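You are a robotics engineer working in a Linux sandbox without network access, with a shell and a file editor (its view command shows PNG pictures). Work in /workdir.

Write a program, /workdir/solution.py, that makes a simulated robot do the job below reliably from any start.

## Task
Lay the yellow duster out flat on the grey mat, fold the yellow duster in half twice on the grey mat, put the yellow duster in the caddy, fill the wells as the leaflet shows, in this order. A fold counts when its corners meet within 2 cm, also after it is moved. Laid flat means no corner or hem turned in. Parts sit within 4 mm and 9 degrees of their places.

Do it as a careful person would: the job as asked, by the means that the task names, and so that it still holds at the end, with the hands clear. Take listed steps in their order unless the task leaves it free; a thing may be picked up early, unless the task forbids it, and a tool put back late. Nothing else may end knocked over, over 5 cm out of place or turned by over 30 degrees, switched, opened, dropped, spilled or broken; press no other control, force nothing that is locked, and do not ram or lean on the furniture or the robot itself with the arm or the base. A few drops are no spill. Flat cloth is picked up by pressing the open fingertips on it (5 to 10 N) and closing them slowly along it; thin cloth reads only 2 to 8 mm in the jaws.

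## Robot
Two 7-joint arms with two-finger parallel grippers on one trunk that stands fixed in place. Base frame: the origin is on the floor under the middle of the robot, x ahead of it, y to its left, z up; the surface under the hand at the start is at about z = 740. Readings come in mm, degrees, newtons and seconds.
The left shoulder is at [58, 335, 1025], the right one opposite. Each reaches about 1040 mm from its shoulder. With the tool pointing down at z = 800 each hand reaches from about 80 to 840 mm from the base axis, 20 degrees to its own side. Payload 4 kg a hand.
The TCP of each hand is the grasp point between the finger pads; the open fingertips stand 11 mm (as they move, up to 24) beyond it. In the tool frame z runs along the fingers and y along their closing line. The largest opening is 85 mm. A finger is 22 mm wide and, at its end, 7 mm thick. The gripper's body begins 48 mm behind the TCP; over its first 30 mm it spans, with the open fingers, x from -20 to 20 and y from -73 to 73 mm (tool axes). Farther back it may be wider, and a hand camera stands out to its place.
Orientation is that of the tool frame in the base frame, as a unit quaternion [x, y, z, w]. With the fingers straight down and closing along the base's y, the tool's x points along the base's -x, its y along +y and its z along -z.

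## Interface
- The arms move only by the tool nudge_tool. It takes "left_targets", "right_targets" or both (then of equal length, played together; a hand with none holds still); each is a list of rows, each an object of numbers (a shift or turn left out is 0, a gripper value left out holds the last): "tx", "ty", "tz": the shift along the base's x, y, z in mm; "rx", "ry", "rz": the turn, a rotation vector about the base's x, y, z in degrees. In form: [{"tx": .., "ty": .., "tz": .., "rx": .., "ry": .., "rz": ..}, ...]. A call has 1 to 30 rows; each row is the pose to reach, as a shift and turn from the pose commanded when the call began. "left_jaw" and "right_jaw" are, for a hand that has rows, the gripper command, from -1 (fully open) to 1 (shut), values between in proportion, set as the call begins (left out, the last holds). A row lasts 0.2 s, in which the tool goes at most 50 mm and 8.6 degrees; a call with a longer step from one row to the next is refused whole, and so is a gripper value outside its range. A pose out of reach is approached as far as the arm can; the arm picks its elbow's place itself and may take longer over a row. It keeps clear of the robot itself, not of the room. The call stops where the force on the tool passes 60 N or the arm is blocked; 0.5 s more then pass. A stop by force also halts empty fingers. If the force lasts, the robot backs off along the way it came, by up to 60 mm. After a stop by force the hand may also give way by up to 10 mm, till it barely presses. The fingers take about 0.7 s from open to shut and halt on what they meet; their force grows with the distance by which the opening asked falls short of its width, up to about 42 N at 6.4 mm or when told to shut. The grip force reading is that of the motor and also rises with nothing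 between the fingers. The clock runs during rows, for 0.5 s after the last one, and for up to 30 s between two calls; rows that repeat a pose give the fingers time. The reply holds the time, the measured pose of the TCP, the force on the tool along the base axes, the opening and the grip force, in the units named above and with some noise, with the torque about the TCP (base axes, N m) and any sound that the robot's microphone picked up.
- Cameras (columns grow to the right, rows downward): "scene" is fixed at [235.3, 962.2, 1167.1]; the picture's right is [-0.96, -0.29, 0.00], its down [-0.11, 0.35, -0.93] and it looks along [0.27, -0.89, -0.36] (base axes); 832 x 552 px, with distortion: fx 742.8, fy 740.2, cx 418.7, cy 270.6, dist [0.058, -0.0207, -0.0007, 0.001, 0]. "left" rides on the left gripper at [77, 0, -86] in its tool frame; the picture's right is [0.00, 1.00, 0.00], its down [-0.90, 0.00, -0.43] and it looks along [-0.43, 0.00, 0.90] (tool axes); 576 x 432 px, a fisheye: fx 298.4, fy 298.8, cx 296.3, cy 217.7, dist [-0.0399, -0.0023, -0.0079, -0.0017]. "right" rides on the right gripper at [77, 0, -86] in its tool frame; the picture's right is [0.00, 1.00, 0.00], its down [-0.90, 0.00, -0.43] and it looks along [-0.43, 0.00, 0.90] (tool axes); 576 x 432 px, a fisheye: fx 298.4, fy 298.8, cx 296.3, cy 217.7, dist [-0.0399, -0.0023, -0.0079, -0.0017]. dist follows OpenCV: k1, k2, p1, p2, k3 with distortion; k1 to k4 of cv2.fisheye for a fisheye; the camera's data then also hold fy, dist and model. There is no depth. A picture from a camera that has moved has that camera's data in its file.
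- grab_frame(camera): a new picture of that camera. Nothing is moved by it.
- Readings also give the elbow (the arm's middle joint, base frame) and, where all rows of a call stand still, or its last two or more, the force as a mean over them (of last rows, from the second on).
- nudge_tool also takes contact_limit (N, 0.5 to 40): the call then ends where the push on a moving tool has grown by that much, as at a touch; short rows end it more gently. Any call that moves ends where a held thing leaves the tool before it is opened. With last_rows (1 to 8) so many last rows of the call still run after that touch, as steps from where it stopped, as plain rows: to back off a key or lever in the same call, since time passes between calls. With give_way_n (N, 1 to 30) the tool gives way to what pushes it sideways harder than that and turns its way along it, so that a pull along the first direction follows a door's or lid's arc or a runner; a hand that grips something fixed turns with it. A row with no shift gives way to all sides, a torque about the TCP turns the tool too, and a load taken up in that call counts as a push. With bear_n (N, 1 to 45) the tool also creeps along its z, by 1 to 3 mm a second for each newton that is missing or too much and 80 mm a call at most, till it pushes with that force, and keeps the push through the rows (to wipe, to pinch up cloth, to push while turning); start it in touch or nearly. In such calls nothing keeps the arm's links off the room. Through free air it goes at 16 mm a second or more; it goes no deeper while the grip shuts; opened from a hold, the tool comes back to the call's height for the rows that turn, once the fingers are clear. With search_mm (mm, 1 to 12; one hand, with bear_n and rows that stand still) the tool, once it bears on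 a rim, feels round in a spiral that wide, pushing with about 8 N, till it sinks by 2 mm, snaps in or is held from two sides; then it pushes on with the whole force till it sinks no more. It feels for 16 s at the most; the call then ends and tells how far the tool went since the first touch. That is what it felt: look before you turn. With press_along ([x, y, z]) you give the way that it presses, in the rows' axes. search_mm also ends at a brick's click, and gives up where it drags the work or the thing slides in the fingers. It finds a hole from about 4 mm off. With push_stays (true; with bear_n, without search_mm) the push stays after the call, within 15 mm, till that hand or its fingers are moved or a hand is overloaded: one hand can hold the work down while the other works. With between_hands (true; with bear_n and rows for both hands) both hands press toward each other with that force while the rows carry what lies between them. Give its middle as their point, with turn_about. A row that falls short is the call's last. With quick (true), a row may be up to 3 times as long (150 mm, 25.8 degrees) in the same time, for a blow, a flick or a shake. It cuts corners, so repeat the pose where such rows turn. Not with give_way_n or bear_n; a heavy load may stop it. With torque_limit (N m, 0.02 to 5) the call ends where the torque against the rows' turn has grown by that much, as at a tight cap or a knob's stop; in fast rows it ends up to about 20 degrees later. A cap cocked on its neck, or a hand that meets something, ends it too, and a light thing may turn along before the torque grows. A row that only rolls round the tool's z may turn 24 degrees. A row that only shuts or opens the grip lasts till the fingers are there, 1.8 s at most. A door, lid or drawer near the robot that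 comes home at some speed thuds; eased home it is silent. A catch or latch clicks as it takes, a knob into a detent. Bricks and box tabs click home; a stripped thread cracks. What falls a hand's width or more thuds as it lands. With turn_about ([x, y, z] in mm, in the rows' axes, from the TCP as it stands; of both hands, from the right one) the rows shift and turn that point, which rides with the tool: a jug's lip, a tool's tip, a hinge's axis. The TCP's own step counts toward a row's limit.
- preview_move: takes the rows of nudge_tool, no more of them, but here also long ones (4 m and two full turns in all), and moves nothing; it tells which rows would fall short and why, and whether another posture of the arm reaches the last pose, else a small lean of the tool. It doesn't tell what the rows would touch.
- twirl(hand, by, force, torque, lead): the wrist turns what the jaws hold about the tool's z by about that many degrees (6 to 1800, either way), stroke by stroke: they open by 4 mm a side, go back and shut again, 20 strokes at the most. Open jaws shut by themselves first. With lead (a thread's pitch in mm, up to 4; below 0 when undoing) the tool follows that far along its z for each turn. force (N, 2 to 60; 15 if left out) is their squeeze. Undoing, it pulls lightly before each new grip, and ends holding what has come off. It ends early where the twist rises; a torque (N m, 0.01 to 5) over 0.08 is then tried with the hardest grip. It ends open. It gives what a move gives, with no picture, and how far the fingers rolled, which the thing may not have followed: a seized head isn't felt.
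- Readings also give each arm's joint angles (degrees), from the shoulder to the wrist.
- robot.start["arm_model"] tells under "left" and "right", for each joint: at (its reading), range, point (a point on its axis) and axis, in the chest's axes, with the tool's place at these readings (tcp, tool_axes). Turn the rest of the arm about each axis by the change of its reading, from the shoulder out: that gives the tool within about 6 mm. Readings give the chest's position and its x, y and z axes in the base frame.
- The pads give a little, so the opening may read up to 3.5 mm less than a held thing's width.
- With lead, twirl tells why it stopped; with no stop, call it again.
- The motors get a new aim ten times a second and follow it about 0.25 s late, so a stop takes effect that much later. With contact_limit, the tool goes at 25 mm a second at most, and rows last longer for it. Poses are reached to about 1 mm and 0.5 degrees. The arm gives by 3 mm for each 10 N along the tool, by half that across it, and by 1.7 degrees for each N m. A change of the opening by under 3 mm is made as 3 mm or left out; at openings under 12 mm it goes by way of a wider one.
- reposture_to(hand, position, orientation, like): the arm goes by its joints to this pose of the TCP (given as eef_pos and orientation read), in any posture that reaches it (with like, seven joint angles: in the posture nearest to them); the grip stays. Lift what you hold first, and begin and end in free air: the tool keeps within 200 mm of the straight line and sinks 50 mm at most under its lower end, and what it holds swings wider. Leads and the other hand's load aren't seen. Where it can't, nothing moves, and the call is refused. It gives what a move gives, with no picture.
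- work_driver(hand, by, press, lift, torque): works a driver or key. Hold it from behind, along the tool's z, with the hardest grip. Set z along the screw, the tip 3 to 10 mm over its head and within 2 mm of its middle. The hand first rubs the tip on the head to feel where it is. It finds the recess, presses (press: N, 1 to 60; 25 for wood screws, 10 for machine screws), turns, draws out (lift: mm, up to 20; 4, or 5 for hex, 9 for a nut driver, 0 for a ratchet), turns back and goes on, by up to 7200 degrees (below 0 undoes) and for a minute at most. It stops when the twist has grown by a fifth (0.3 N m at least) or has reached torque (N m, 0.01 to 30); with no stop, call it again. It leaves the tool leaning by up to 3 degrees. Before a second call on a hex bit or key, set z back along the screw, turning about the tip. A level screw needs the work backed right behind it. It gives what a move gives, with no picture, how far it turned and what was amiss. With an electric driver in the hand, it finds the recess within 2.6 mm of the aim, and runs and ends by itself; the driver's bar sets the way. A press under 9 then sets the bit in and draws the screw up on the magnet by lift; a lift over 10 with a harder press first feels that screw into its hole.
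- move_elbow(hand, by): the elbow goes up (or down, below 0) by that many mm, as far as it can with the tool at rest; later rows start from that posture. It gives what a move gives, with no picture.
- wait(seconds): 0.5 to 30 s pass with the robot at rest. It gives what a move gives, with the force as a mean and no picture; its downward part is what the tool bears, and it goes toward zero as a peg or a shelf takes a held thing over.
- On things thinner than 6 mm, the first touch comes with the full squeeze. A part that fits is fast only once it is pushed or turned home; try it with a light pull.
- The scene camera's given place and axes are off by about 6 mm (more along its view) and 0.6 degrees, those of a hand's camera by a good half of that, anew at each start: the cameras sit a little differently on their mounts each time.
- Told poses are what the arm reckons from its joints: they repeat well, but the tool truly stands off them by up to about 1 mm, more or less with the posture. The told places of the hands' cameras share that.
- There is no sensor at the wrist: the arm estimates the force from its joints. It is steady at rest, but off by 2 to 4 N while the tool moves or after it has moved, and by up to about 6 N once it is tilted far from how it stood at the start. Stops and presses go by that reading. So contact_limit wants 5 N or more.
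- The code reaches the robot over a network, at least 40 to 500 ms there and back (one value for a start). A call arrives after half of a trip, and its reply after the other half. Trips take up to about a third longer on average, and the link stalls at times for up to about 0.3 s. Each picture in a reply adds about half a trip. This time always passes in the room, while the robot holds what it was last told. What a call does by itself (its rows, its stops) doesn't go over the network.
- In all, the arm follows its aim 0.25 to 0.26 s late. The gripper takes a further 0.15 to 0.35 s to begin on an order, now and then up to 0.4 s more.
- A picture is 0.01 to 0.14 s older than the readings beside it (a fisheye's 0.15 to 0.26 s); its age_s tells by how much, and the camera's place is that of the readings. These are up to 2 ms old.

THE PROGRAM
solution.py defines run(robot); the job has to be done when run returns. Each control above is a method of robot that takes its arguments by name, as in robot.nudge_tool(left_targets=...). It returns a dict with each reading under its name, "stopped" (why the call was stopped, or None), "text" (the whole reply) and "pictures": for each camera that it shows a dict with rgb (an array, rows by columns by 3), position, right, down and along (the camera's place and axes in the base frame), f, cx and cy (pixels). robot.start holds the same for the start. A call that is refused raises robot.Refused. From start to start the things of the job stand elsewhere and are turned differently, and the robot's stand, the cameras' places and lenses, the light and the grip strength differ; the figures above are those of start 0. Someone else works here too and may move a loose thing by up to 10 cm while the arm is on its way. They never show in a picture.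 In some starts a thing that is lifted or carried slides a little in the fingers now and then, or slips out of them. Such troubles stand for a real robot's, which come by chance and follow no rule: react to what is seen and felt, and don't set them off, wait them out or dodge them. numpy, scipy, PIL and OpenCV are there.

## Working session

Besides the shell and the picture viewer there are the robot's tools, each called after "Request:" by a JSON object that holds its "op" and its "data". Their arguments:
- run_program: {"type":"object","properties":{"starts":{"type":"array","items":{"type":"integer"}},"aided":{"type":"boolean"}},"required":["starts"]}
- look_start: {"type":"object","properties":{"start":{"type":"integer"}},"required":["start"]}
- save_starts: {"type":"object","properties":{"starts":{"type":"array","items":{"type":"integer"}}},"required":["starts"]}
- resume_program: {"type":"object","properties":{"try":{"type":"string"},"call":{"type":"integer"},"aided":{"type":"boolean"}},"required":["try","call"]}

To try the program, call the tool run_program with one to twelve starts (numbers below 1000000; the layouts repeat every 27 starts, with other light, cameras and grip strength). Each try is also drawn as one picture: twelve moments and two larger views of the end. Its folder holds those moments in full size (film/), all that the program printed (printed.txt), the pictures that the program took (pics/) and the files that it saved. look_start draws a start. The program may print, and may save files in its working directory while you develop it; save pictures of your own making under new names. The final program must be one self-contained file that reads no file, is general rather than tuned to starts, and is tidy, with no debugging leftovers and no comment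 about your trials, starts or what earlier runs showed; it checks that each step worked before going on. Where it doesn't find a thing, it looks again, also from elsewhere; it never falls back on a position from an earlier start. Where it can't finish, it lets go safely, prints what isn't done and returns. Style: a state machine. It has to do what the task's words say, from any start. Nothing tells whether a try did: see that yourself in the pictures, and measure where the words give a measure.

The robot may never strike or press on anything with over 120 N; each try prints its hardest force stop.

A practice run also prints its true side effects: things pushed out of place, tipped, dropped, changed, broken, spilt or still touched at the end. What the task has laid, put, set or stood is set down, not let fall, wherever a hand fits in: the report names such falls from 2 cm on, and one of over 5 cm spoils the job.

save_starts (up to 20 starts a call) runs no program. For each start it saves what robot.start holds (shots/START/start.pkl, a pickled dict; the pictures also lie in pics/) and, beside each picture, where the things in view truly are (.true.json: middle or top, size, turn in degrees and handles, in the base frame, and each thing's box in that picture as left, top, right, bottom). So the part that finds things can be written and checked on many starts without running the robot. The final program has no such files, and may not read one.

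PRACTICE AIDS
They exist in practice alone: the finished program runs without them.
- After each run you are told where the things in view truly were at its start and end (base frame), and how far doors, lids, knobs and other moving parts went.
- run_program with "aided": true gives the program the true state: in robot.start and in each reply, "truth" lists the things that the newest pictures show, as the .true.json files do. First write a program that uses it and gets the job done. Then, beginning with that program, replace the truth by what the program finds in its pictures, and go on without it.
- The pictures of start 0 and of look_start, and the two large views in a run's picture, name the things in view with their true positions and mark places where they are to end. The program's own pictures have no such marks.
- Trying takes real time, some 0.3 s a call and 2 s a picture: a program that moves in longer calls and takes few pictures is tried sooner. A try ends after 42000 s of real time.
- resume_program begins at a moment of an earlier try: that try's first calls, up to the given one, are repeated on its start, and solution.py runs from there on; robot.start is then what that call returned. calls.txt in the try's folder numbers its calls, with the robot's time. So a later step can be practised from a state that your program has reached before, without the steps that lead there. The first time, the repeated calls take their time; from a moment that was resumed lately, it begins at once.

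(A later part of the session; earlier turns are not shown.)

View /workdir/v/a.png

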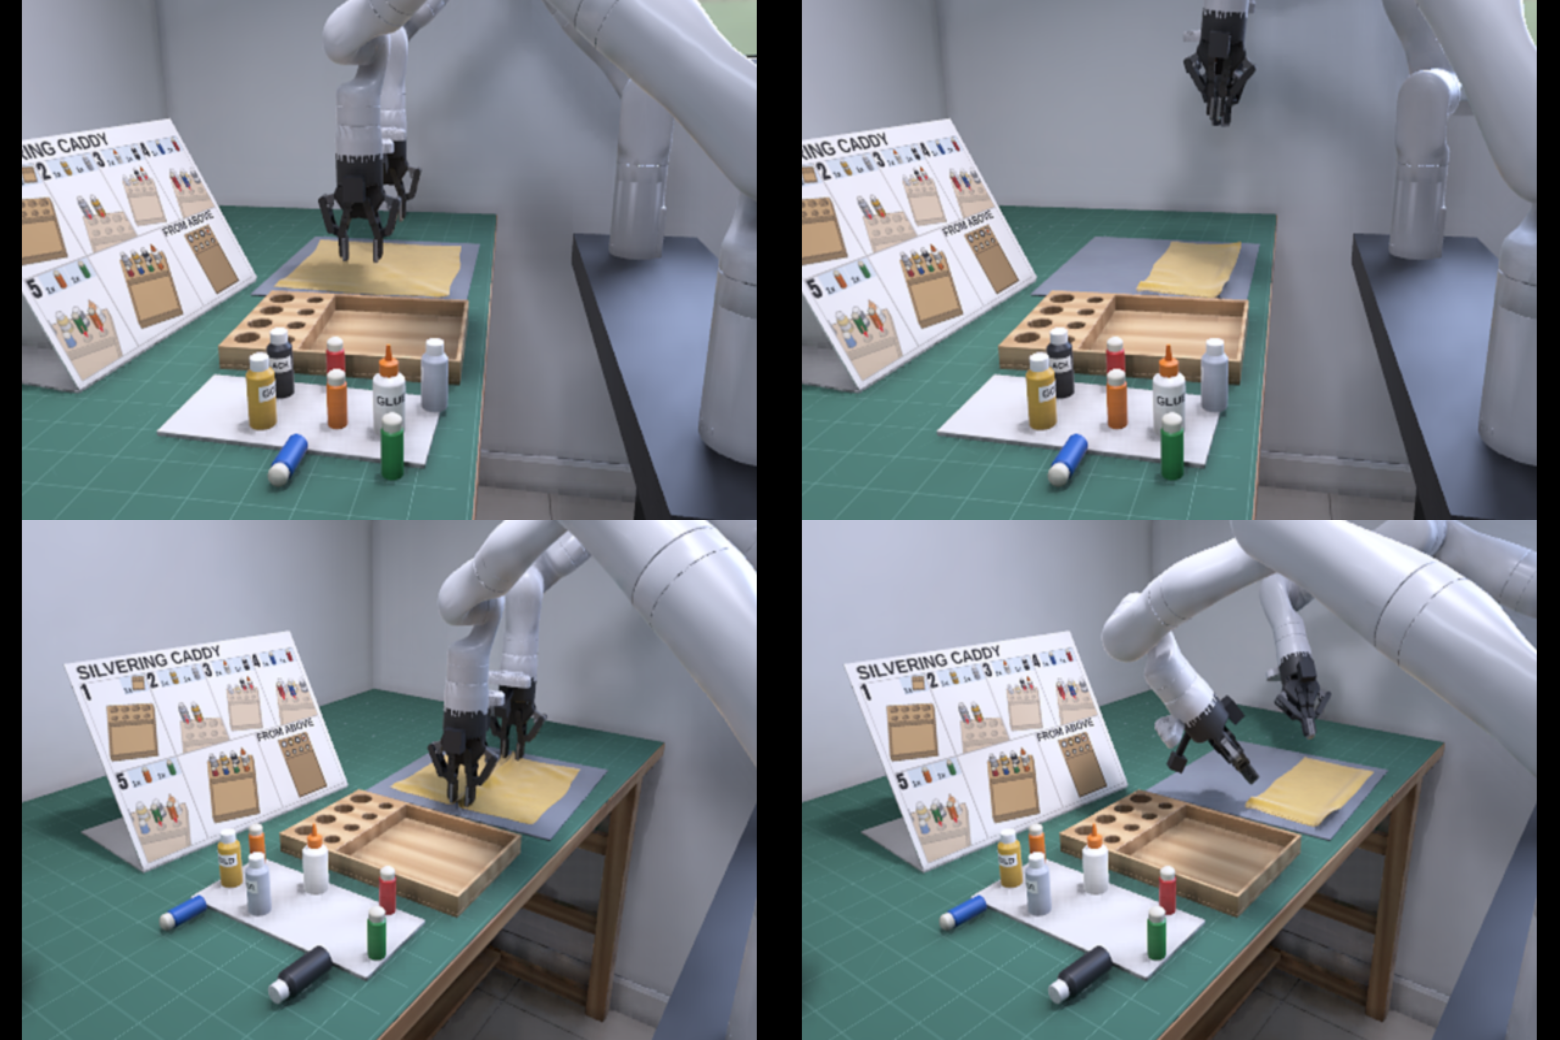

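```bash
cd /workdir; ls; wc -l src/*.py; ls dev
```

```text
__pycache__
bl.sh
build.py
crop.py
dev
devlib.py
f2.sh
f3.sh
lg.sh
lib.py
lk.sh
mont.py
p.sh
pics
pics.py
pr.sh
q.sh
runs
sh.sh
shots
solution.py
src
st.sh
start0
sv.py
tr.sh
tr2.sh
truth.py
v
   99 src/a_geometry.py
  342 src/b_robot.py
  127 src/c_mat.py
  101 src/d_duster.py
   86 src/e_fit.py
   46 src/e_things.py
   74 src/f_caddy.py
   90 src/g_bottles.py
  528 src/h_cloth.py
  124 src/i_plan.py
  199 src/j_fill.py
   81 src/y_job.py
 1897 total
_b.py
_bt.py
_c.py
_cv.py
_d.py
_e.py
_f2.py
_leaf.py
_p.py
_rim.py
_smoke.py
_strip.py
_t_b.py
_t_p.py
_tr.py
_v.py
bot.py
bottles.pkl
calib.pkl
ed.py
flat.py
h_cloth_082.py.txt
h_cloth_scoop.py.txt
k0.py
lay.py
log.py
mats.pkl
mock.py
queue_412.txt
queue_413.txt
queue_414.txt
queue_433.txt
queue_435.txt
resume.py
src_087
src_103
src_107
src_before_103
starts.py
survey.py
t1.py
t2.py
t3.py
t4.py
var.py
x2.py
x3.py
x4.py
x5.py
x6.py
x7.py
x8.py
x9.py
```

```bash
cd /workdir; cat src/h_cloth.py
```

```text
# ---------------------------------------------------------------- handling the duster

PINCH = 46.0
GATHER = 38.0
SWEEP, TAB, SWEEP_LEANS = 50.0, 46.0, (2.5, 5.0)
GRIPS = {LEFT: np.array([23.0, -23, 0]), RIGHT: np.array([-20.0, -30, 0])}
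PLEATS = {LEFT: -45, RIGHT: 0}
LEANS = {LEFT: (10, 50), RIGHT: (10, 44)}
CORNER_WAYS = np.array([toward(angle) for angle in (-45, 45, 135, 225)])
SIGN = {LEFT: 1, RIGHT: -1}


def pressing(force=7):
    return {"bear_n": force, "press_along": [0, 0, -1]}


def parking(mat, hand):
    return mat.at(-80, SIGN[hand] * 290, 240), mat.tool(180 - SIGN[hand] * 50)


def pad_at(point, tool, opening, outward):
    """The pose that has the outer pad's end over the point, the finger's lowest edge at its height."""
    across = tool[:, 1] * np.sign(tool[:, 1] @ outward)
    lift = max(0.0, -7 * across[2]) + 11 * abs(tool[2, 0])
    return point - tool[:, 2] * tip_length(opening) - across * opening / 2 + UP * lift, tool


def way_off_rim(site, point, wanted):
    """The tug at the point, nearest to the wanted one, that leaves the site all on the mat or all off it."""
    def beyond(points):
        over = np.abs(points[..., :2]) - MAT_HALF
        return np.where(over.max(-1) > 0, norm(np.maximum(over, 0)), over.max(-1))

    for size, angle in itertools.product(range(0, 61, 6), range(0, 360, 30)):
        by, margin = wanted + size * toward(angle), 5 if size else 0
        track = beyond(point + np.linspace(0, 1, 20)[:, None] * by)
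        climbs = ((track[1:] < 14) & (track[1:] < track[:-1] - 0.01) & (track[:-1] > 0)).any()
        if not climbs and (beyond(site + by).min() > 9 + margin or beyond(site + by).max() < -5 - margin):
            return by
    return wanted


class ClothHands(Rig):
    """The grips for cloth."""

    def press(self, hands, force=7):
        for _ in range(4):
            self.hold(hands, rows=3, **pressing(force))
            if all(self.force(hand)[2] > force - 2.5 for hand in hands):
                return
        raise Setback("the fingertips found nothing to press on")

    def check_grip(self, hands, least=0.6):
        for hand in hands:
            if self.opening(hand) < least:
                raise Setback(f"the {hand} hand does not hold the duster")

    def touch(self, places, opening, force=7):
        """Bring the fingertips down on the places, which are points with tools, and press."""
        self.go({hand: [tips_on(point + UP * z, tool, opening) for z in (30, 2)] for hand, (point, tool) in places.items()})
        self.press(places, force)

    def ease(self, hands):
        """Rise until the fingertips are just clear."""
        heights = {hand: self.pose(hand)[0][2] + 1.2 for hand in hands}
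        for _ in range(6):
            low = [hand for hand in hands if self.pose(hand)[0][2] < heights[hand]]
            if low:
                self.nudge({hand: [{"tz": 3.0}] for hand in low})

    def tighten(self, hands):
        """Shut again those fingers that have halted short of their full squeeze."""
        weak = [hand for hand in hands if self.squeeze(hand) < 12]
        for opening in (5, 0) if weak else ():
            self.hold(weak, dict.fromkeys(weak, opening))

    def pinch(self, places, opening, steps=0, force=7):
        """Press the open fingertips on the cloth and close them slowly along it."""
        self.touch(places, opening, force)
        for gap in np.linspace(opening, 13, steps + 1)[1:]:
            self.hold(places, dict.fromkeys(places, gap), **pressing(force))
        self.hold(places, dict.fromkeys(places, 0), rows=2, **pressing(force))
        self.ease(places)
        self.tighten(places)

    def sweep_edge(self, hand, edge, tool, outward):
        """Pinch all layers at an edge: one fingertip pins them, while the other sweeps the edge up to it.

        The hand leans outward more and more, which keeps the sweeping fingertip down on the mat.
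        """
        gaps, axis = [*np.linspace(SWEEP, 13, 6), 0], np.cross(outward, UP)
        lean = (SWEEP_LEANS[1] - SWEEP_LEANS[0]) / (len(gaps) - 1)
        pose = pad_at(edge + outward * (SWEEP - TAB), turn(-SWEEP_LEANS[0] * axis) @ tool, SWEEP, outward)
        self.go({hand: [raised(pose, z) for z in (35, 18, 2)]})
        self.press([hand])
        for last, gap in zip(gaps, gaps[1:]):
            by = outward * ((max(gap, 2) - last) / 2 + np.radians(lean) * tip_length(gap))
            step = dict(zip(("tx", "ty", "rx", "ry"), [*by[:2], *(-lean * axis[:2])]))
            self.nudge({hand: [{key: k * step[key] for key in step} for k in ((0, 1) if gap else (0, 0.5, 1))]}, {hand: gap}, **pressing())
        self.ease([hand])
        self.tighten([hand])

    def wipe(self, shifts):
        """Slide the fingertips along the cloth, pressing on it."""
        count = int(max(norm(by) for by in shifts.values()) / 8) + 1
        shares = np.minimum(np.arange(1, count + 2) / count, 1)[:30]
        self.nudge({hand: [{"tx": by[0] * k, "ty": by[1] * k} for k in shares] for hand, by in shifts.items()}, **pressing())

    def pat(self, hand, point, tool, by=None):
        """Press the shut fingertips on the point, and slide them if a shift is given."""
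        pose = tips_on(point, tool, 0)
        self.fly({hand: raised(pose, 30)}, {hand: 0}, TABLE_Z + 70)
        self.go({hand: raised(pose, 2)}, step=8)
        self.press([hand])
        if by is not None:
            self.wipe({hand: by})
        self.rise([hand], 30)

    def set_tips(self, tugs):
        """Press the shut fingertips on the cloth. Each hand has a point and a shift for which it needs room."""
        places, other = {}, None
        for hand, (point, by) in sorted(tugs.items(), reverse=True):
            outward = unit(level(point - self.arms[hand].shoulder))
            tools = [attitude(180 - 70 * SIGN[hand], lean * outward) for lean in range(0, 46, 5)]
            tool = self.roomy(hand, tools, lambda tool: [tips_on(point + k * by + UP * 50, tool, 0) for k in (0, 1)], 8, other)
            places[hand], other = (point, tool), tips_on(point + by / 2 + UP * 25, tool, 0)
        self.fly({hand: tips_on(point + UP * 40, tool, 0) for hand, (point, tool) in places.items()}, dict.fromkeys(tugs, 0), TABLE_Z + 90)
        self.touch(places, 0)

    def pin(self, hand, point):
        """Hold the cloth down until the hand is moved again."""
        self.set_tips({hand: (point, np.zeros(3))})
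        self.hold([hand], rows=2, push_stays=True, **pressing())

    def tug(self, tugs):
        """Drag the top layer with the shut fingertips. Each hand has a point and a shift."""
        self.set_tips(tugs)
        self.wipe({hand: by for hand, (_, by) in tugs.items()})
        self.rise(tugs, 50)

    def rise(self, hands, height):
        self.nudge({hand: [{"tz": height * k} for k in (0.3, 1.0)] for hand in hands})

    def carry(self, paths, **options):
        """Move with the cloth in the hands, and check that it is still there."""
        stopped = self.move(paths, **{"swing": 5, **options})
        self.check_grip(paths)
        if stopped:
            raise Setback(f"a move with the duster was stopped: {stopped}")


class DusterSteps:
    """The states that bring the duster from the table into the caddy."""

    def park(self, *hands):
        self.rig.fly({hand: parking(self.mat, hand) for hand in hands})

    def see_mat_top(self, x, y):
        """The duster on the mat, seen by the left hand from more places until its whole outline is known."""
        self.park(RIGHT)
        views = []
        for shift in ((0, 20), (0, -35), (0, 85), (-80, 0), (80, 0)):
            self.rig.fly({LEFT: self.rig.viewpoint(LEFT, self.mat.at(x + shift[0], y + shift[1]), 90, 380)}, {LEFT: 4}, near=40)
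            views.append(self.rig.look(LEFT))
            patch = Patch(views, self.mat, (-300, 300), (-300, 300))
            if patch.is_edge.all():
                break
        return patch

    def find_duster(self):
        """Look for the duster beside the mat, from more places until its left corners are seen."""
        views, aim = [], self.mat.at(160, -310)
        for yaw, distance in ((290, 400), (200, 400), (120, 400), (200, 480)):
            views.append(self.rig.look_at(RIGHT, aim, yaw, distance))
            try:
                patch = Patch(views[::-1], self.mat, (-300, 600), (-620, 300), -3)
            except Setback:
                aim = self.mat.at(0, -150)
                continue
            aim = self.mat.world(patch.centre)
            if all(corner is not None for corner in patch.corners()[1:3]) and patch.is_edge.mean() > 0.85:
                self.duster = patch
                return self.clear_corners
        raise Setback("the duster's corners were not found")

    def left_edge(self):
        """The duster's left corners by the hand that takes them, and that edge's frame."""
        far, near = self.duster.corners()[1:3]
        return {LEFT: near, RIGHT: far}, Frame([0, 0, 0], heading(far - near))

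    def corner_pose(self, hand, point, turned, other=None):
        """The pose at a corner, the left edge being turned so far; the hand leans as little as its room allows."""
        way = toward(self.mat.yaw + turned + PLEATS[hand])
        poses = [tips_on(point, attitude(heading(way) + 180, lean * way), 0) for lean in range(*LEANS[hand], 2)]
        return self.rig.roomy(hand, poses, lambda pose: [pose], 8, other)

    def corner_paths(self, steps):
        """Both hands' poses for steps that give each hand's point and how far the left edge is turned."""
        right = [self.corner_pose(RIGHT, points[RIGHT], turned) for points, turned in steps]
        left = [self.corner_pose(LEFT, points[LEFT], turned, other) for (points, turned), other in zip(steps, right)]
        return {LEFT: left, RIGHT: right}

    def clear_corners(self):
        """Tug a corner aside if it is too far away, or if its pinch would lie across the mat's rim."""
        corners, edge = self.left_edge()

        def in_reach(pull):
            return all(self.rig.arms[hand].slack(self.corner_pose(hand, self.mat.world(
                corner + edge.world(GRIPS[hand]) - edge.ex * pull), edge.yaw)) > 4 for hand, corner in corners.items())

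        pull = 0 if in_reach(0) else next((pull + 25 for pull in range(10, 200, 10) if in_reach(pull)), 0)
        for hand, corner in corners.items():
            site = corner + edge.world([GRIPS[hand] + toward(PLEATS[hand] + 90) * across * (GATHER / 2 + 7) - [drawn, 0, 0]
                                        for across in (-1, 0, 1) for drawn in (0, 14 * (hand == RIGHT))])
            point = corner + edge.at(SIGN[hand] * 14, -14)
            by = way_off_rim(site, point, -edge.ex * pull * (hand == LEFT))
            if norm(by) > 0:
                self.rig.tug({RIGHT: (self.mat.world(point + UP * 3), by @ self.mat.axes)})
                return self.find_duster
        return self.lay_flat

    def pinch_corner(self, hand, corner, edge, tool):
        """Look at the corner again from close by, then pinch it; harder, if it is not caught."""
        rig, mat = self.rig, self.mat
        behind = mat.world(corner + edge.world(GRIPS[hand])) - tool @ [20, 0, 65]
        for force in (7, 10, 10):
            rig.fly({hand: tips_on(behind + UP * 15, tool, GATHER)}, {hand: GATHER}, TABLE_Z + 90)
            near = [(value - 70, value + 70) for value in corner[:2]]
            seen = Patch([rig.look(hand)], mat, *near, corner[2]).corner(edge.yaw + 90 + 45 * SIGN[hand])
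            if seen is None or norm(seen - corner) > 35:
                raise Setback("the duster's corner is not where it was")
            point = mat.world(seen + edge.world(GRIPS[hand]))
            rig.pinch({hand: (point + UP * 2, tool)}, GATHER, force=force)
            if rig.opening(hand) > 1.0:
                return point
        raise Setback(f"the {hand} hand did not catch its corner of the duster")

    def lay_flat(self):
        """Pinch the two left corners, let the duster hang out beside the mat and draw it down onto it."""
        rig, mat = self.rig, self.mat
        corners, edge = self.left_edge()
        if norm(corners[LEFT] - corners[RIGHT]) < DUSTER - 60:
            raise Setback("the duster's left edge is not spread out")
        above = self.corner_paths([({hand: mat.world(corners[hand] + edge.world(GRIPS[hand])) + UP * 30 for hand in HANDS}, edge.yaw)])
        rig.fly({RIGHT: self.corner_pose(RIGHT, mat.world(corners[RIGHT] + [-30, -60, 100]), edge.yaw)}, height=TABLE_Z + 120)
        grips = {LEFT: self.pinch_corner(LEFT, corners[LEFT], edge, above[LEFT][0][1])}
        grips[RIGHT] = self.pinch_corner(RIGHT, corners[RIGHT] - edge.ex * GATHER / 3, edge, above[RIGHT][0][1])

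        outward = {LEFT: toward(mat.yaw + 135), RIGHT: mat.ey}
        ends = {hand: mat.world(GRIPS[hand] + [-SIGN[hand] * DUSTER / 2, DUSTER / 2, 1]) - outward[hand] * GATHER / 2 for hand in HANDS}
        hung = {hand: ends[hand] - mat.ey * 280 + UP * (mat.local(ends[hand])[1] + 160) for hand in HANDS}

        def short_of(points, *ways):
            return [({hand: points[hand] - mat.ey * back + UP * z for hand in HANDS}, 0) for back, z in ways]

        rig.carry(self.corner_paths([({hand: grips[hand] + (hung[hand] - grips[hand]) * [t, t, t ** 0.7] for hand in HANDS},
                                      edge.yaw * (1 - t)) for t in np.linspace(0, 1, 9)[1:]]), step=25)
        rig.carry(self.corner_paths(short_of(hung, (-20, -30)) + short_of(ends, (50, 60), (-25, 30))), step=20)
        rig.carry(self.corner_paths(short_of(ends, (-46, 8))), step=8)
        rig.hold(HANDS, dict.fromkeys(HANDS, GATHER))
        rig.rise(HANDS, 50)
        self.flat, self.stretches, self.folds = False, 0, 0
        return self.check_flat

    def note(self, *a):
        pass

    def check_flat(self):
        """Go on to fold if the duster lies square and flat."""
        self.duster = patch = self.see_mat_top(-10, (30, 0, 15)[min(self.stretches, 2)])
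        corners = patch.corners(0)
        if any(corner is None for corner in corners):
            raise Setback("a corner of the duster is hidden")
        sides = norm(np.roll(corners, -1, 0) - corners)
        self.note(sides.round(), patch.hollows(corners).round(), round(patch.area / DUSTER ** 2, 3))
        if self.stretches > 1 and min(sides) > DUSTER - 10 and max(patch.hollows(corners)) < 15 and np.abs(corners).max() < MAT_HALF - 12:
            self.flat = True
            return self.fold_once
        if self.stretches > 15:
            raise Setback("the duster does not come flat")
        return self.untuck if self.stretches % 4 == 3 and min(sides) < DUSTER - 20 else self.stretch

    def untuck(self):
        """Drag the cloth away from the corner that is missing most: what is tucked under there stays behind."""
        corners = np.array(self.duster.corners(0))
        before, across, after = (np.roll(corners, k, 0) for k in (1, 2, 3))
        k = np.argmin(np.abs(norm(before - across) - DUSTER) + np.abs(norm(after - across) - DUSTER)
                      + np.abs(norm(after - before) - DUSTER * np.sqrt(2)))
        place = before[k] + after[k] - across[k]
        depth, way = min(norm(corners[k] - place), 60), unit(unit(corners[k] - place) - CORNER_WAYS[k])
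        self.note("untuck", k, round(depth), way.round(2))
        self.stretches += 1
        self.rig.tug({LEFT if place[1] > 0 else RIGHT: (self.mat.world(place + way * (2 * depth + 30)), way * (1.3 * depth + 25) @ self.mat.axes)})
        return self.check_flat

    def stretch(self):
        """Draw the two corners of a side to their places. The first pull, at the right side, unrolls the left hem."""
        corners = self.duster.corners(0)
        gaps = level(CORNER_WAYS * (DUSTER / np.sqrt(2) + 1) - corners)
        sides = [{LEFT: 3, RIGHT: 0}, {LEFT: 2, RIGHT: 1}, {LEFT: 2, RIGHT: 3}, {LEFT: 1, RIGHT: 0}]
        if self.stretches == 0:
            gaps[:, 1] -= 18
        pair = sides[self.stretches] if self.stretches < 2 else max(
            sides, key=lambda pair: sum(norm(gaps[k]) + gaps[k] @ CORNER_WAYS[k] for k in pair.values()))
        self.stretches += 1
        self.rig.tug({hand: (self.mat.world(corners[k] - CORNER_WAYS[k] * 18), gaps[k] @ self.mat.axes) for hand, k in pair.items()})
        return self.check_flat

    def lift_crease(self, places):
        """Lift the pinched crease a little. A hand that has missed it pinches again, further in."""
        rig, inward = self.rig, unit(places[RIGHT][0] - places[LEFT][0])
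        for further in (6, 12, 18):
            rig.rise(HANDS, 25)
            lost = [hand for hand in HANDS if rig.opening(hand) < 1.0]
            self.note("lost", lost, rig.opening(LEFT), rig.opening(RIGHT))
            if not lost:
                return
            rig.nudge({hand: [{"tz": 0.0 if hand in lost else -22.0}] * 2 for hand in HANDS}, dict.fromkeys(lost, PINCH))
            rig.pinch({hand: (places[hand][0] + further * SIGN[hand] * inward, places[hand][1]) for hand in lost}, PINCH, 7)
        rig.check_grip(HANDS, 1.0)

    def lay_crease(self, sides, tools):
        """Let the halves hang from the crease, draw that taut, and lay them down toward the robot."""
        rig, mat = self.rig, self.mat
        hems = -np.clip(mat.origin[0] - 580, 0, 24)

        def path(*steps):
            poses = {LEFT: [], RIGHT: []}
            for (back, z), hand in itertools.product(steps, (RIGHT, LEFT)):
                choices = [tips_on(mat.at(hems - back, sides[hand], z), turn(-lean * mat.ey) @ tools[hand], 0)
                           for lean in (12, 18, 6, 24, 0, 30, -6, -12)]
                poses[hand].append(rig.roomy(hand, choices, lambda pose: [pose], 4, poses[RIGHT][-1] if hand == LEFT else None))
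            return poses

        hung, pulls = (-45, 150), []
        rig.carry({hand: [raised(rig.pose(hand), 45)] + poses for hand, poses in path(hung).items()}, step=20)
        while len(pulls) < 6 and (len(pulls) < 2 or pulls[-1] < pulls[0] + 1.5) and max(pulls, default=0) < 3.5:
            sides = {hand: sides[hand] + 1.5 * SIGN[hand] for hand in HANDS}
            rig.carry(path(hung))
            pulls.append((rig.force(RIGHT) - rig.force(LEFT)) @ mat.ey / 2)
        rig.carry(path((-25, 136), (-3, 116), (39, 76), (85, 28), (101, 10), (126, 9)), step=10)
        rig.move(path((134, 12)), dict.fromkeys(HANDS, 22), step=4)
        rig.move(path((162, 16), (166, 80)), step=10)

    def fold_once(self):
        """Fold by the middles of the side edges. The far half comes on top, the hems to the mat's middle."""
        rig, mat, patch = self.rig, self.mat, self.duster
        corners = patch.corners()
        grips = {LEFT: (corners[1] + corners[2]) / 2, RIGHT: (corners[0] + corners[3]) / 2}
        for hand, grip in grips.items():
            grip[1] = SIGN[hand] * (patch.extent(90 * SIGN[hand], grip[0] - 35, grip[0] + 35) - 14)
        tools, askew = {LEFT: mat.tool(90), RIGHT: mat.tool(270)}, turn(UP * (heading(grips[LEFT] - grips[RIGHT]) - 90))
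        places = {hand: (mat.world(grips[hand]), askew @ tools[hand]) for hand in HANDS}
        rig.fly({hand: tips_on(point + UP * 50, tool, PINCH) for hand, (point, tool) in places.items()}, dict.fromkeys(HANDS, PINCH))
        rig.pinch(places, PINCH, 7)
        self.lift_crease(places)
        self.lay_crease({hand: grip[1] for hand, grip in grips.items()}, tools)
        self.folds, self.tugs = 1, 0
        return self.check_strip

    def strip_ends(self):
        """The ends of the hems, by the hand on their side."""
        patch = self.duster
        hem = patch.extent(0, -100, 100)
        ends = patch.outline[patch.outline[:, 0] > hem - 45, 1]
        if abs(patch.span(0, -100, 100) - DUSTER / 2) > 30 or abs(np.ptp(ends) - DUSTER) > 45:
            raise Setback("the duster is not folded in half")
        return {hand: np.array([hem, np.percentile(ends, 50 + 47 * SIGN[hand]), 2.5]) for hand in HANDS}

    def check_strip(self):
        """Tug the upper half until it lies a little to the right of the lower one, as the next fold wants it."""
        rig, mat = self.rig, self.mat
        self.duster = self.see_mat_top(-75, 0)
        ends, sights = self.strip_ends(), {hand: mat.yaw + 45 * SIGN[hand] for hand in HANDS}
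        rig.fly({hand: rig.viewpoint(hand, mat.world(ends[hand]), sights[hand] + 180, 140, -40 * toward(sights[hand])) for hand in HANDS},
                dict.fromkeys(HANDS, 0), near=40)
        y, left_x, clear = layer_offset(rig.look(LEFT), mat, ends[LEFT], SIDES[1], SIDES[0])
        y, left_x = (y, left_x) if clear > 0.015 and -45 < y < -1 and abs(left_x) < 45 else (0, 4)
        right_x, _, clear = layer_offset(rig.look(RIGHT), mat, ends[RIGHT], SIDES[0], SIDES[3])
        right_x = right_x if clear > 0.028 and right_x > -25 else 6
        shifts = {LEFT: np.array([-1.15 * left_x, -5.5 - y, 0]), RIGHT: np.array([-1 - right_x, -5.5 - y, 0])}
        self.note("strip", round(left_x), round(y), round(right_x))
        if np.abs(list(shifts.values())).max() < 4.5 + max(self.tugs - 1, 0) or self.tugs > 4:
            return self.fold_twice
        self.tugs += 1
        rig.tug({hand: (mat.world(ends[hand] + [-65, -35 * SIGN[hand] + min(y, 0) * (hand == LEFT), 0]), (by + 1.3 * unit(by)) @ mat.axes)
                 for hand, by in shifts.items()})
        return self.check_strip

    def fold_twice(self):
        """Pinch the middle of the left end while the right hand pins the layers, and carry it over to the right end."""
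        rig, mat, patch = self.rig, self.mat, self.duster
        start, goal = self.strip_ends().values()
        pin = mat.world(goal + [-22, 50, 0])
        for end, sign, back in ((start, 1, 86), (goal, -1, 83)):
            end[0] = patch.extent(0, *(end[1] - 25 * sign + np.array([-15, 15]))) - back
            end[1:] = sign * patch.extent(90 * sign, end[0] - 8, end[0] + 8), 0
        rig.fly({LEFT: (mat.world(start) + UP * 140, mat.tool(180))}, {LEFT: SWEEP})
        rig.pin(RIGHT, pin)
        for last in (False, False, True):
            rig.sweep_edge(LEFT, mat.world(start), mat.tool(180), mat.ey)
            self.note("grip", rig.opening(LEFT))
            if last or rig.opening(LEFT) > 2.9:
                break
            rig.shift({LEFT: mat.ey * SWEEP / 2}, jaws={LEFT: SWEEP}, step=6)
        rig.rise([RIGHT], 30)
        rig.fly({RIGHT: (mat.at(-80, -440, 220), mat.tool(230))}, near=40)
        rig.check_grip([LEFT], 1.2)
        start, goal = start - [0, TAB, 0], goal + [0, TAB - 7, 0]

        def at(point, lean):
            return rig.roomy(LEFT, [tips_at(mat.world(point), mat.tool(180, 0, lean - less)) for less in range(0, 36, 2)], lambda pose: [pose])

        def over(angle):
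            sin, cos = np.sin(angle), np.cos(angle)
            point = (start + goal + (start - goal) * cos * (1 - 0.06 * sin)) / 2 + UP * max(104 * sin, 30 * (cos < 0))
            return at(point, 15 * angle / np.pi - 5)

        rig.carry({LEFT: [over(angle) for angle in np.radians(range(15, 181, 15))]}, step=10, swing=2)
        rig.move({LEFT: at(goal + [0, -4, 30], 10)}, {LEFT: 44}, step=4)
        rig.move({LEFT: at(goal + [0, -60, 30], 10)}, step=6)
        rig.move({LEFT: [at(goal + [0, -70, 80], 10), at(goal + [0, -60, 140], 0)]}, step=15)
        self.folds = 2
        return self.smooth_packet

    def see_packet(self):
        self.duster = patch = self.see_mat_top(-75, -60)
        self.note("packet", np.round(patch.size), round(patch.yaw))
        if not is_quarter(patch) or patch.corner(-45) is None:
            raise Setback("the duster is not folded twice")
        return patch

    def smooth_packet(self):
        """Press down the top corner, which the pinch has curled, and draw the top layer taut."""
        rig, mat = self.rig, self.mat
        corner = level(self.see_packet().corner(-45))
        self.park(LEFT)
        rig.pat(RIGHT, mat.world(corner + [-14, 14, 7]), mat.tool(225))
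        self.patted()
        rig.pat(RIGHT, mat.world(corner + [-25, 30, 7]), mat.tool(135), -8 * mat.ey)
        return self.stow

    def patted(self):
        pass

    def scoop(self, fold):
        """Slide one finger of the left hand under the fold, and shut the other one on it."""
        rig, mat = self.rig, self.mat

        def reach(way, z, opening):
            return {LEFT: pad_at(fold - mat.ey * way + UP * z, mat.tool(180, 0, -45), opening, mat.ey)}

        rig.fly(reach(-15, 50, 50))
        rig.go(reach(-15, 1, 50), step=12)
        rig.go(reach(4, 1, 50), step=4)
        for opening in (42, 34, 26, 18, 10, 0):
            rig.move(reach(4, 1 + (50 - opening) / 12, opening), {LEFT: opening}, step=2)
        rig.tighten([LEFT])
        self.note("grip", rig.opening(LEFT))
        rig.check_grip([LEFT], 1.2)

    def bay(self):
        return Frame(self.caddy.at(BAY_X, 0, -CADDY_DEPTH), self.caddy.yaw)

    def stow(self):
        """Take the duster by its fold, and draw it into the caddy's bay."""
        rig, mat = self.rig, self.mat
        x, y, _ = self.see_packet().centre
        self.see_caddy()
        bay = self.bay()

        def path(*steps):
            return {LEFT: [tips_at(bay.at(0, y, z), bay.tool(180, 0, -lean)) for y, z, lean in steps]}

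        rig.fly({LEFT: rig.viewpoint(LEFT, mat.at(x, y + 75), 180, 220)}, {LEFT: 50}, near=40)
        fold = mat.at(x, Patch([rig.look(LEFT)], mat, (-300, 300), (-300, 300), 12).extent(90, x - 15, x + 15))
        self.scoop(fold)
        rig.carry({LEFT: tips_at(fold + UP * 45, mat.tool(180, 0, -45))}, step=10)
        rig.carry(path((-120, 48, 45), (-20, 48, 35)), step=12)
        rig.carry(path((46, 35, 20), (68, 14, 10)), step=10)
        rig.move(path((68, 20, 10)), {LEFT: 20}, step=4)
        rig.move(path((76, 45, 10), (84, 120, 0)), step=12)
        self.tugs = 0
        return self.check_stowed

    def check_stowed(self):
        """See that the duster lies folded in the bay. If its top layer has slid, it looks longer: then draw that back."""
        rig, view, bay = self.rig, self.see_caddy()[-1].view, self.bay()
        patch = Patch([view], bay, (-150, 150), (-200, 150), 8)
        self.note("stowed", np.round(patch.size), patch.centre.round(), np.abs(patch.outline[:, :2]).max(0))
        if not is_quarter(patch) or (np.abs(patch.outline[:, :2]) > np.add(BAY_HALF, 15)).any():
            raise Setback("the duster does not lie folded in the caddy")
        hem = patch.extent(0, -40, 40)
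        slid = 2 * (patch.span(90, hem - 35, hem - 8) - DUSTER / 2 + 2)
        self.note("slid", round(slid))
        if slid > 16 and not self.tugs:
            self.tugs = 1
            point = bay.at(hem - 25, slid + 30 - patch.extent(270, hem - 35, hem - 8), 8)
            rig.pat(LEFT, point, bay.tool(135), -min(slid + 2, 40) * (bay.ey + 0.3 * bay.ex))
            return self.check_stowed
        self.stowed = True
        return self.find_bottles

    def put_down(self):
        """Lower the hands that hold something until it touches, open them and lift them clear."""
        rig = self.rig
        holding = [hand for hand in HANDS if 0.6 < rig.opening(hand) < 9 and rig.squeeze(hand) > 3 or hand == LEFT and self.holds()]
        if holding:
            rig.move({hand: tips_on(np.r_[rig.pose(hand)[0][:2], MAT_Z + 10], rig.pose(hand)[1], 0) for hand in holding}, step=5, contact_limit=7)
            rig.hold(holding, dict.fromkeys(holding, PINCH), rows=2)
        rig.move({hand: at_least(rig.pose(hand), TRAVEL_Z) for hand in HANDS}, step=15)

    def recover_duster(self):
        """Let go of the duster, and go on from the way it lies."""
        self.put_down()
        try:
            patch = self.see_mat_top(-10, 0)
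        except Setback:
            return self.check_stowed if self.folds == 2 else self.find_duster
        if np.abs(patch.centre[:2]).max() > MAT_HALF - 30:
            return self.check_stowed if self.folds == 2 else self.find_duster
        if self.folds and is_quarter(patch):
            return self.smooth_packet
        if self.folds and patch.area < 0.62 * DUSTER ** 2:
            self.tugs = 0
            return self.check_strip
        self.folds, self.stretches = 0, 2
        return self.check_flat
```

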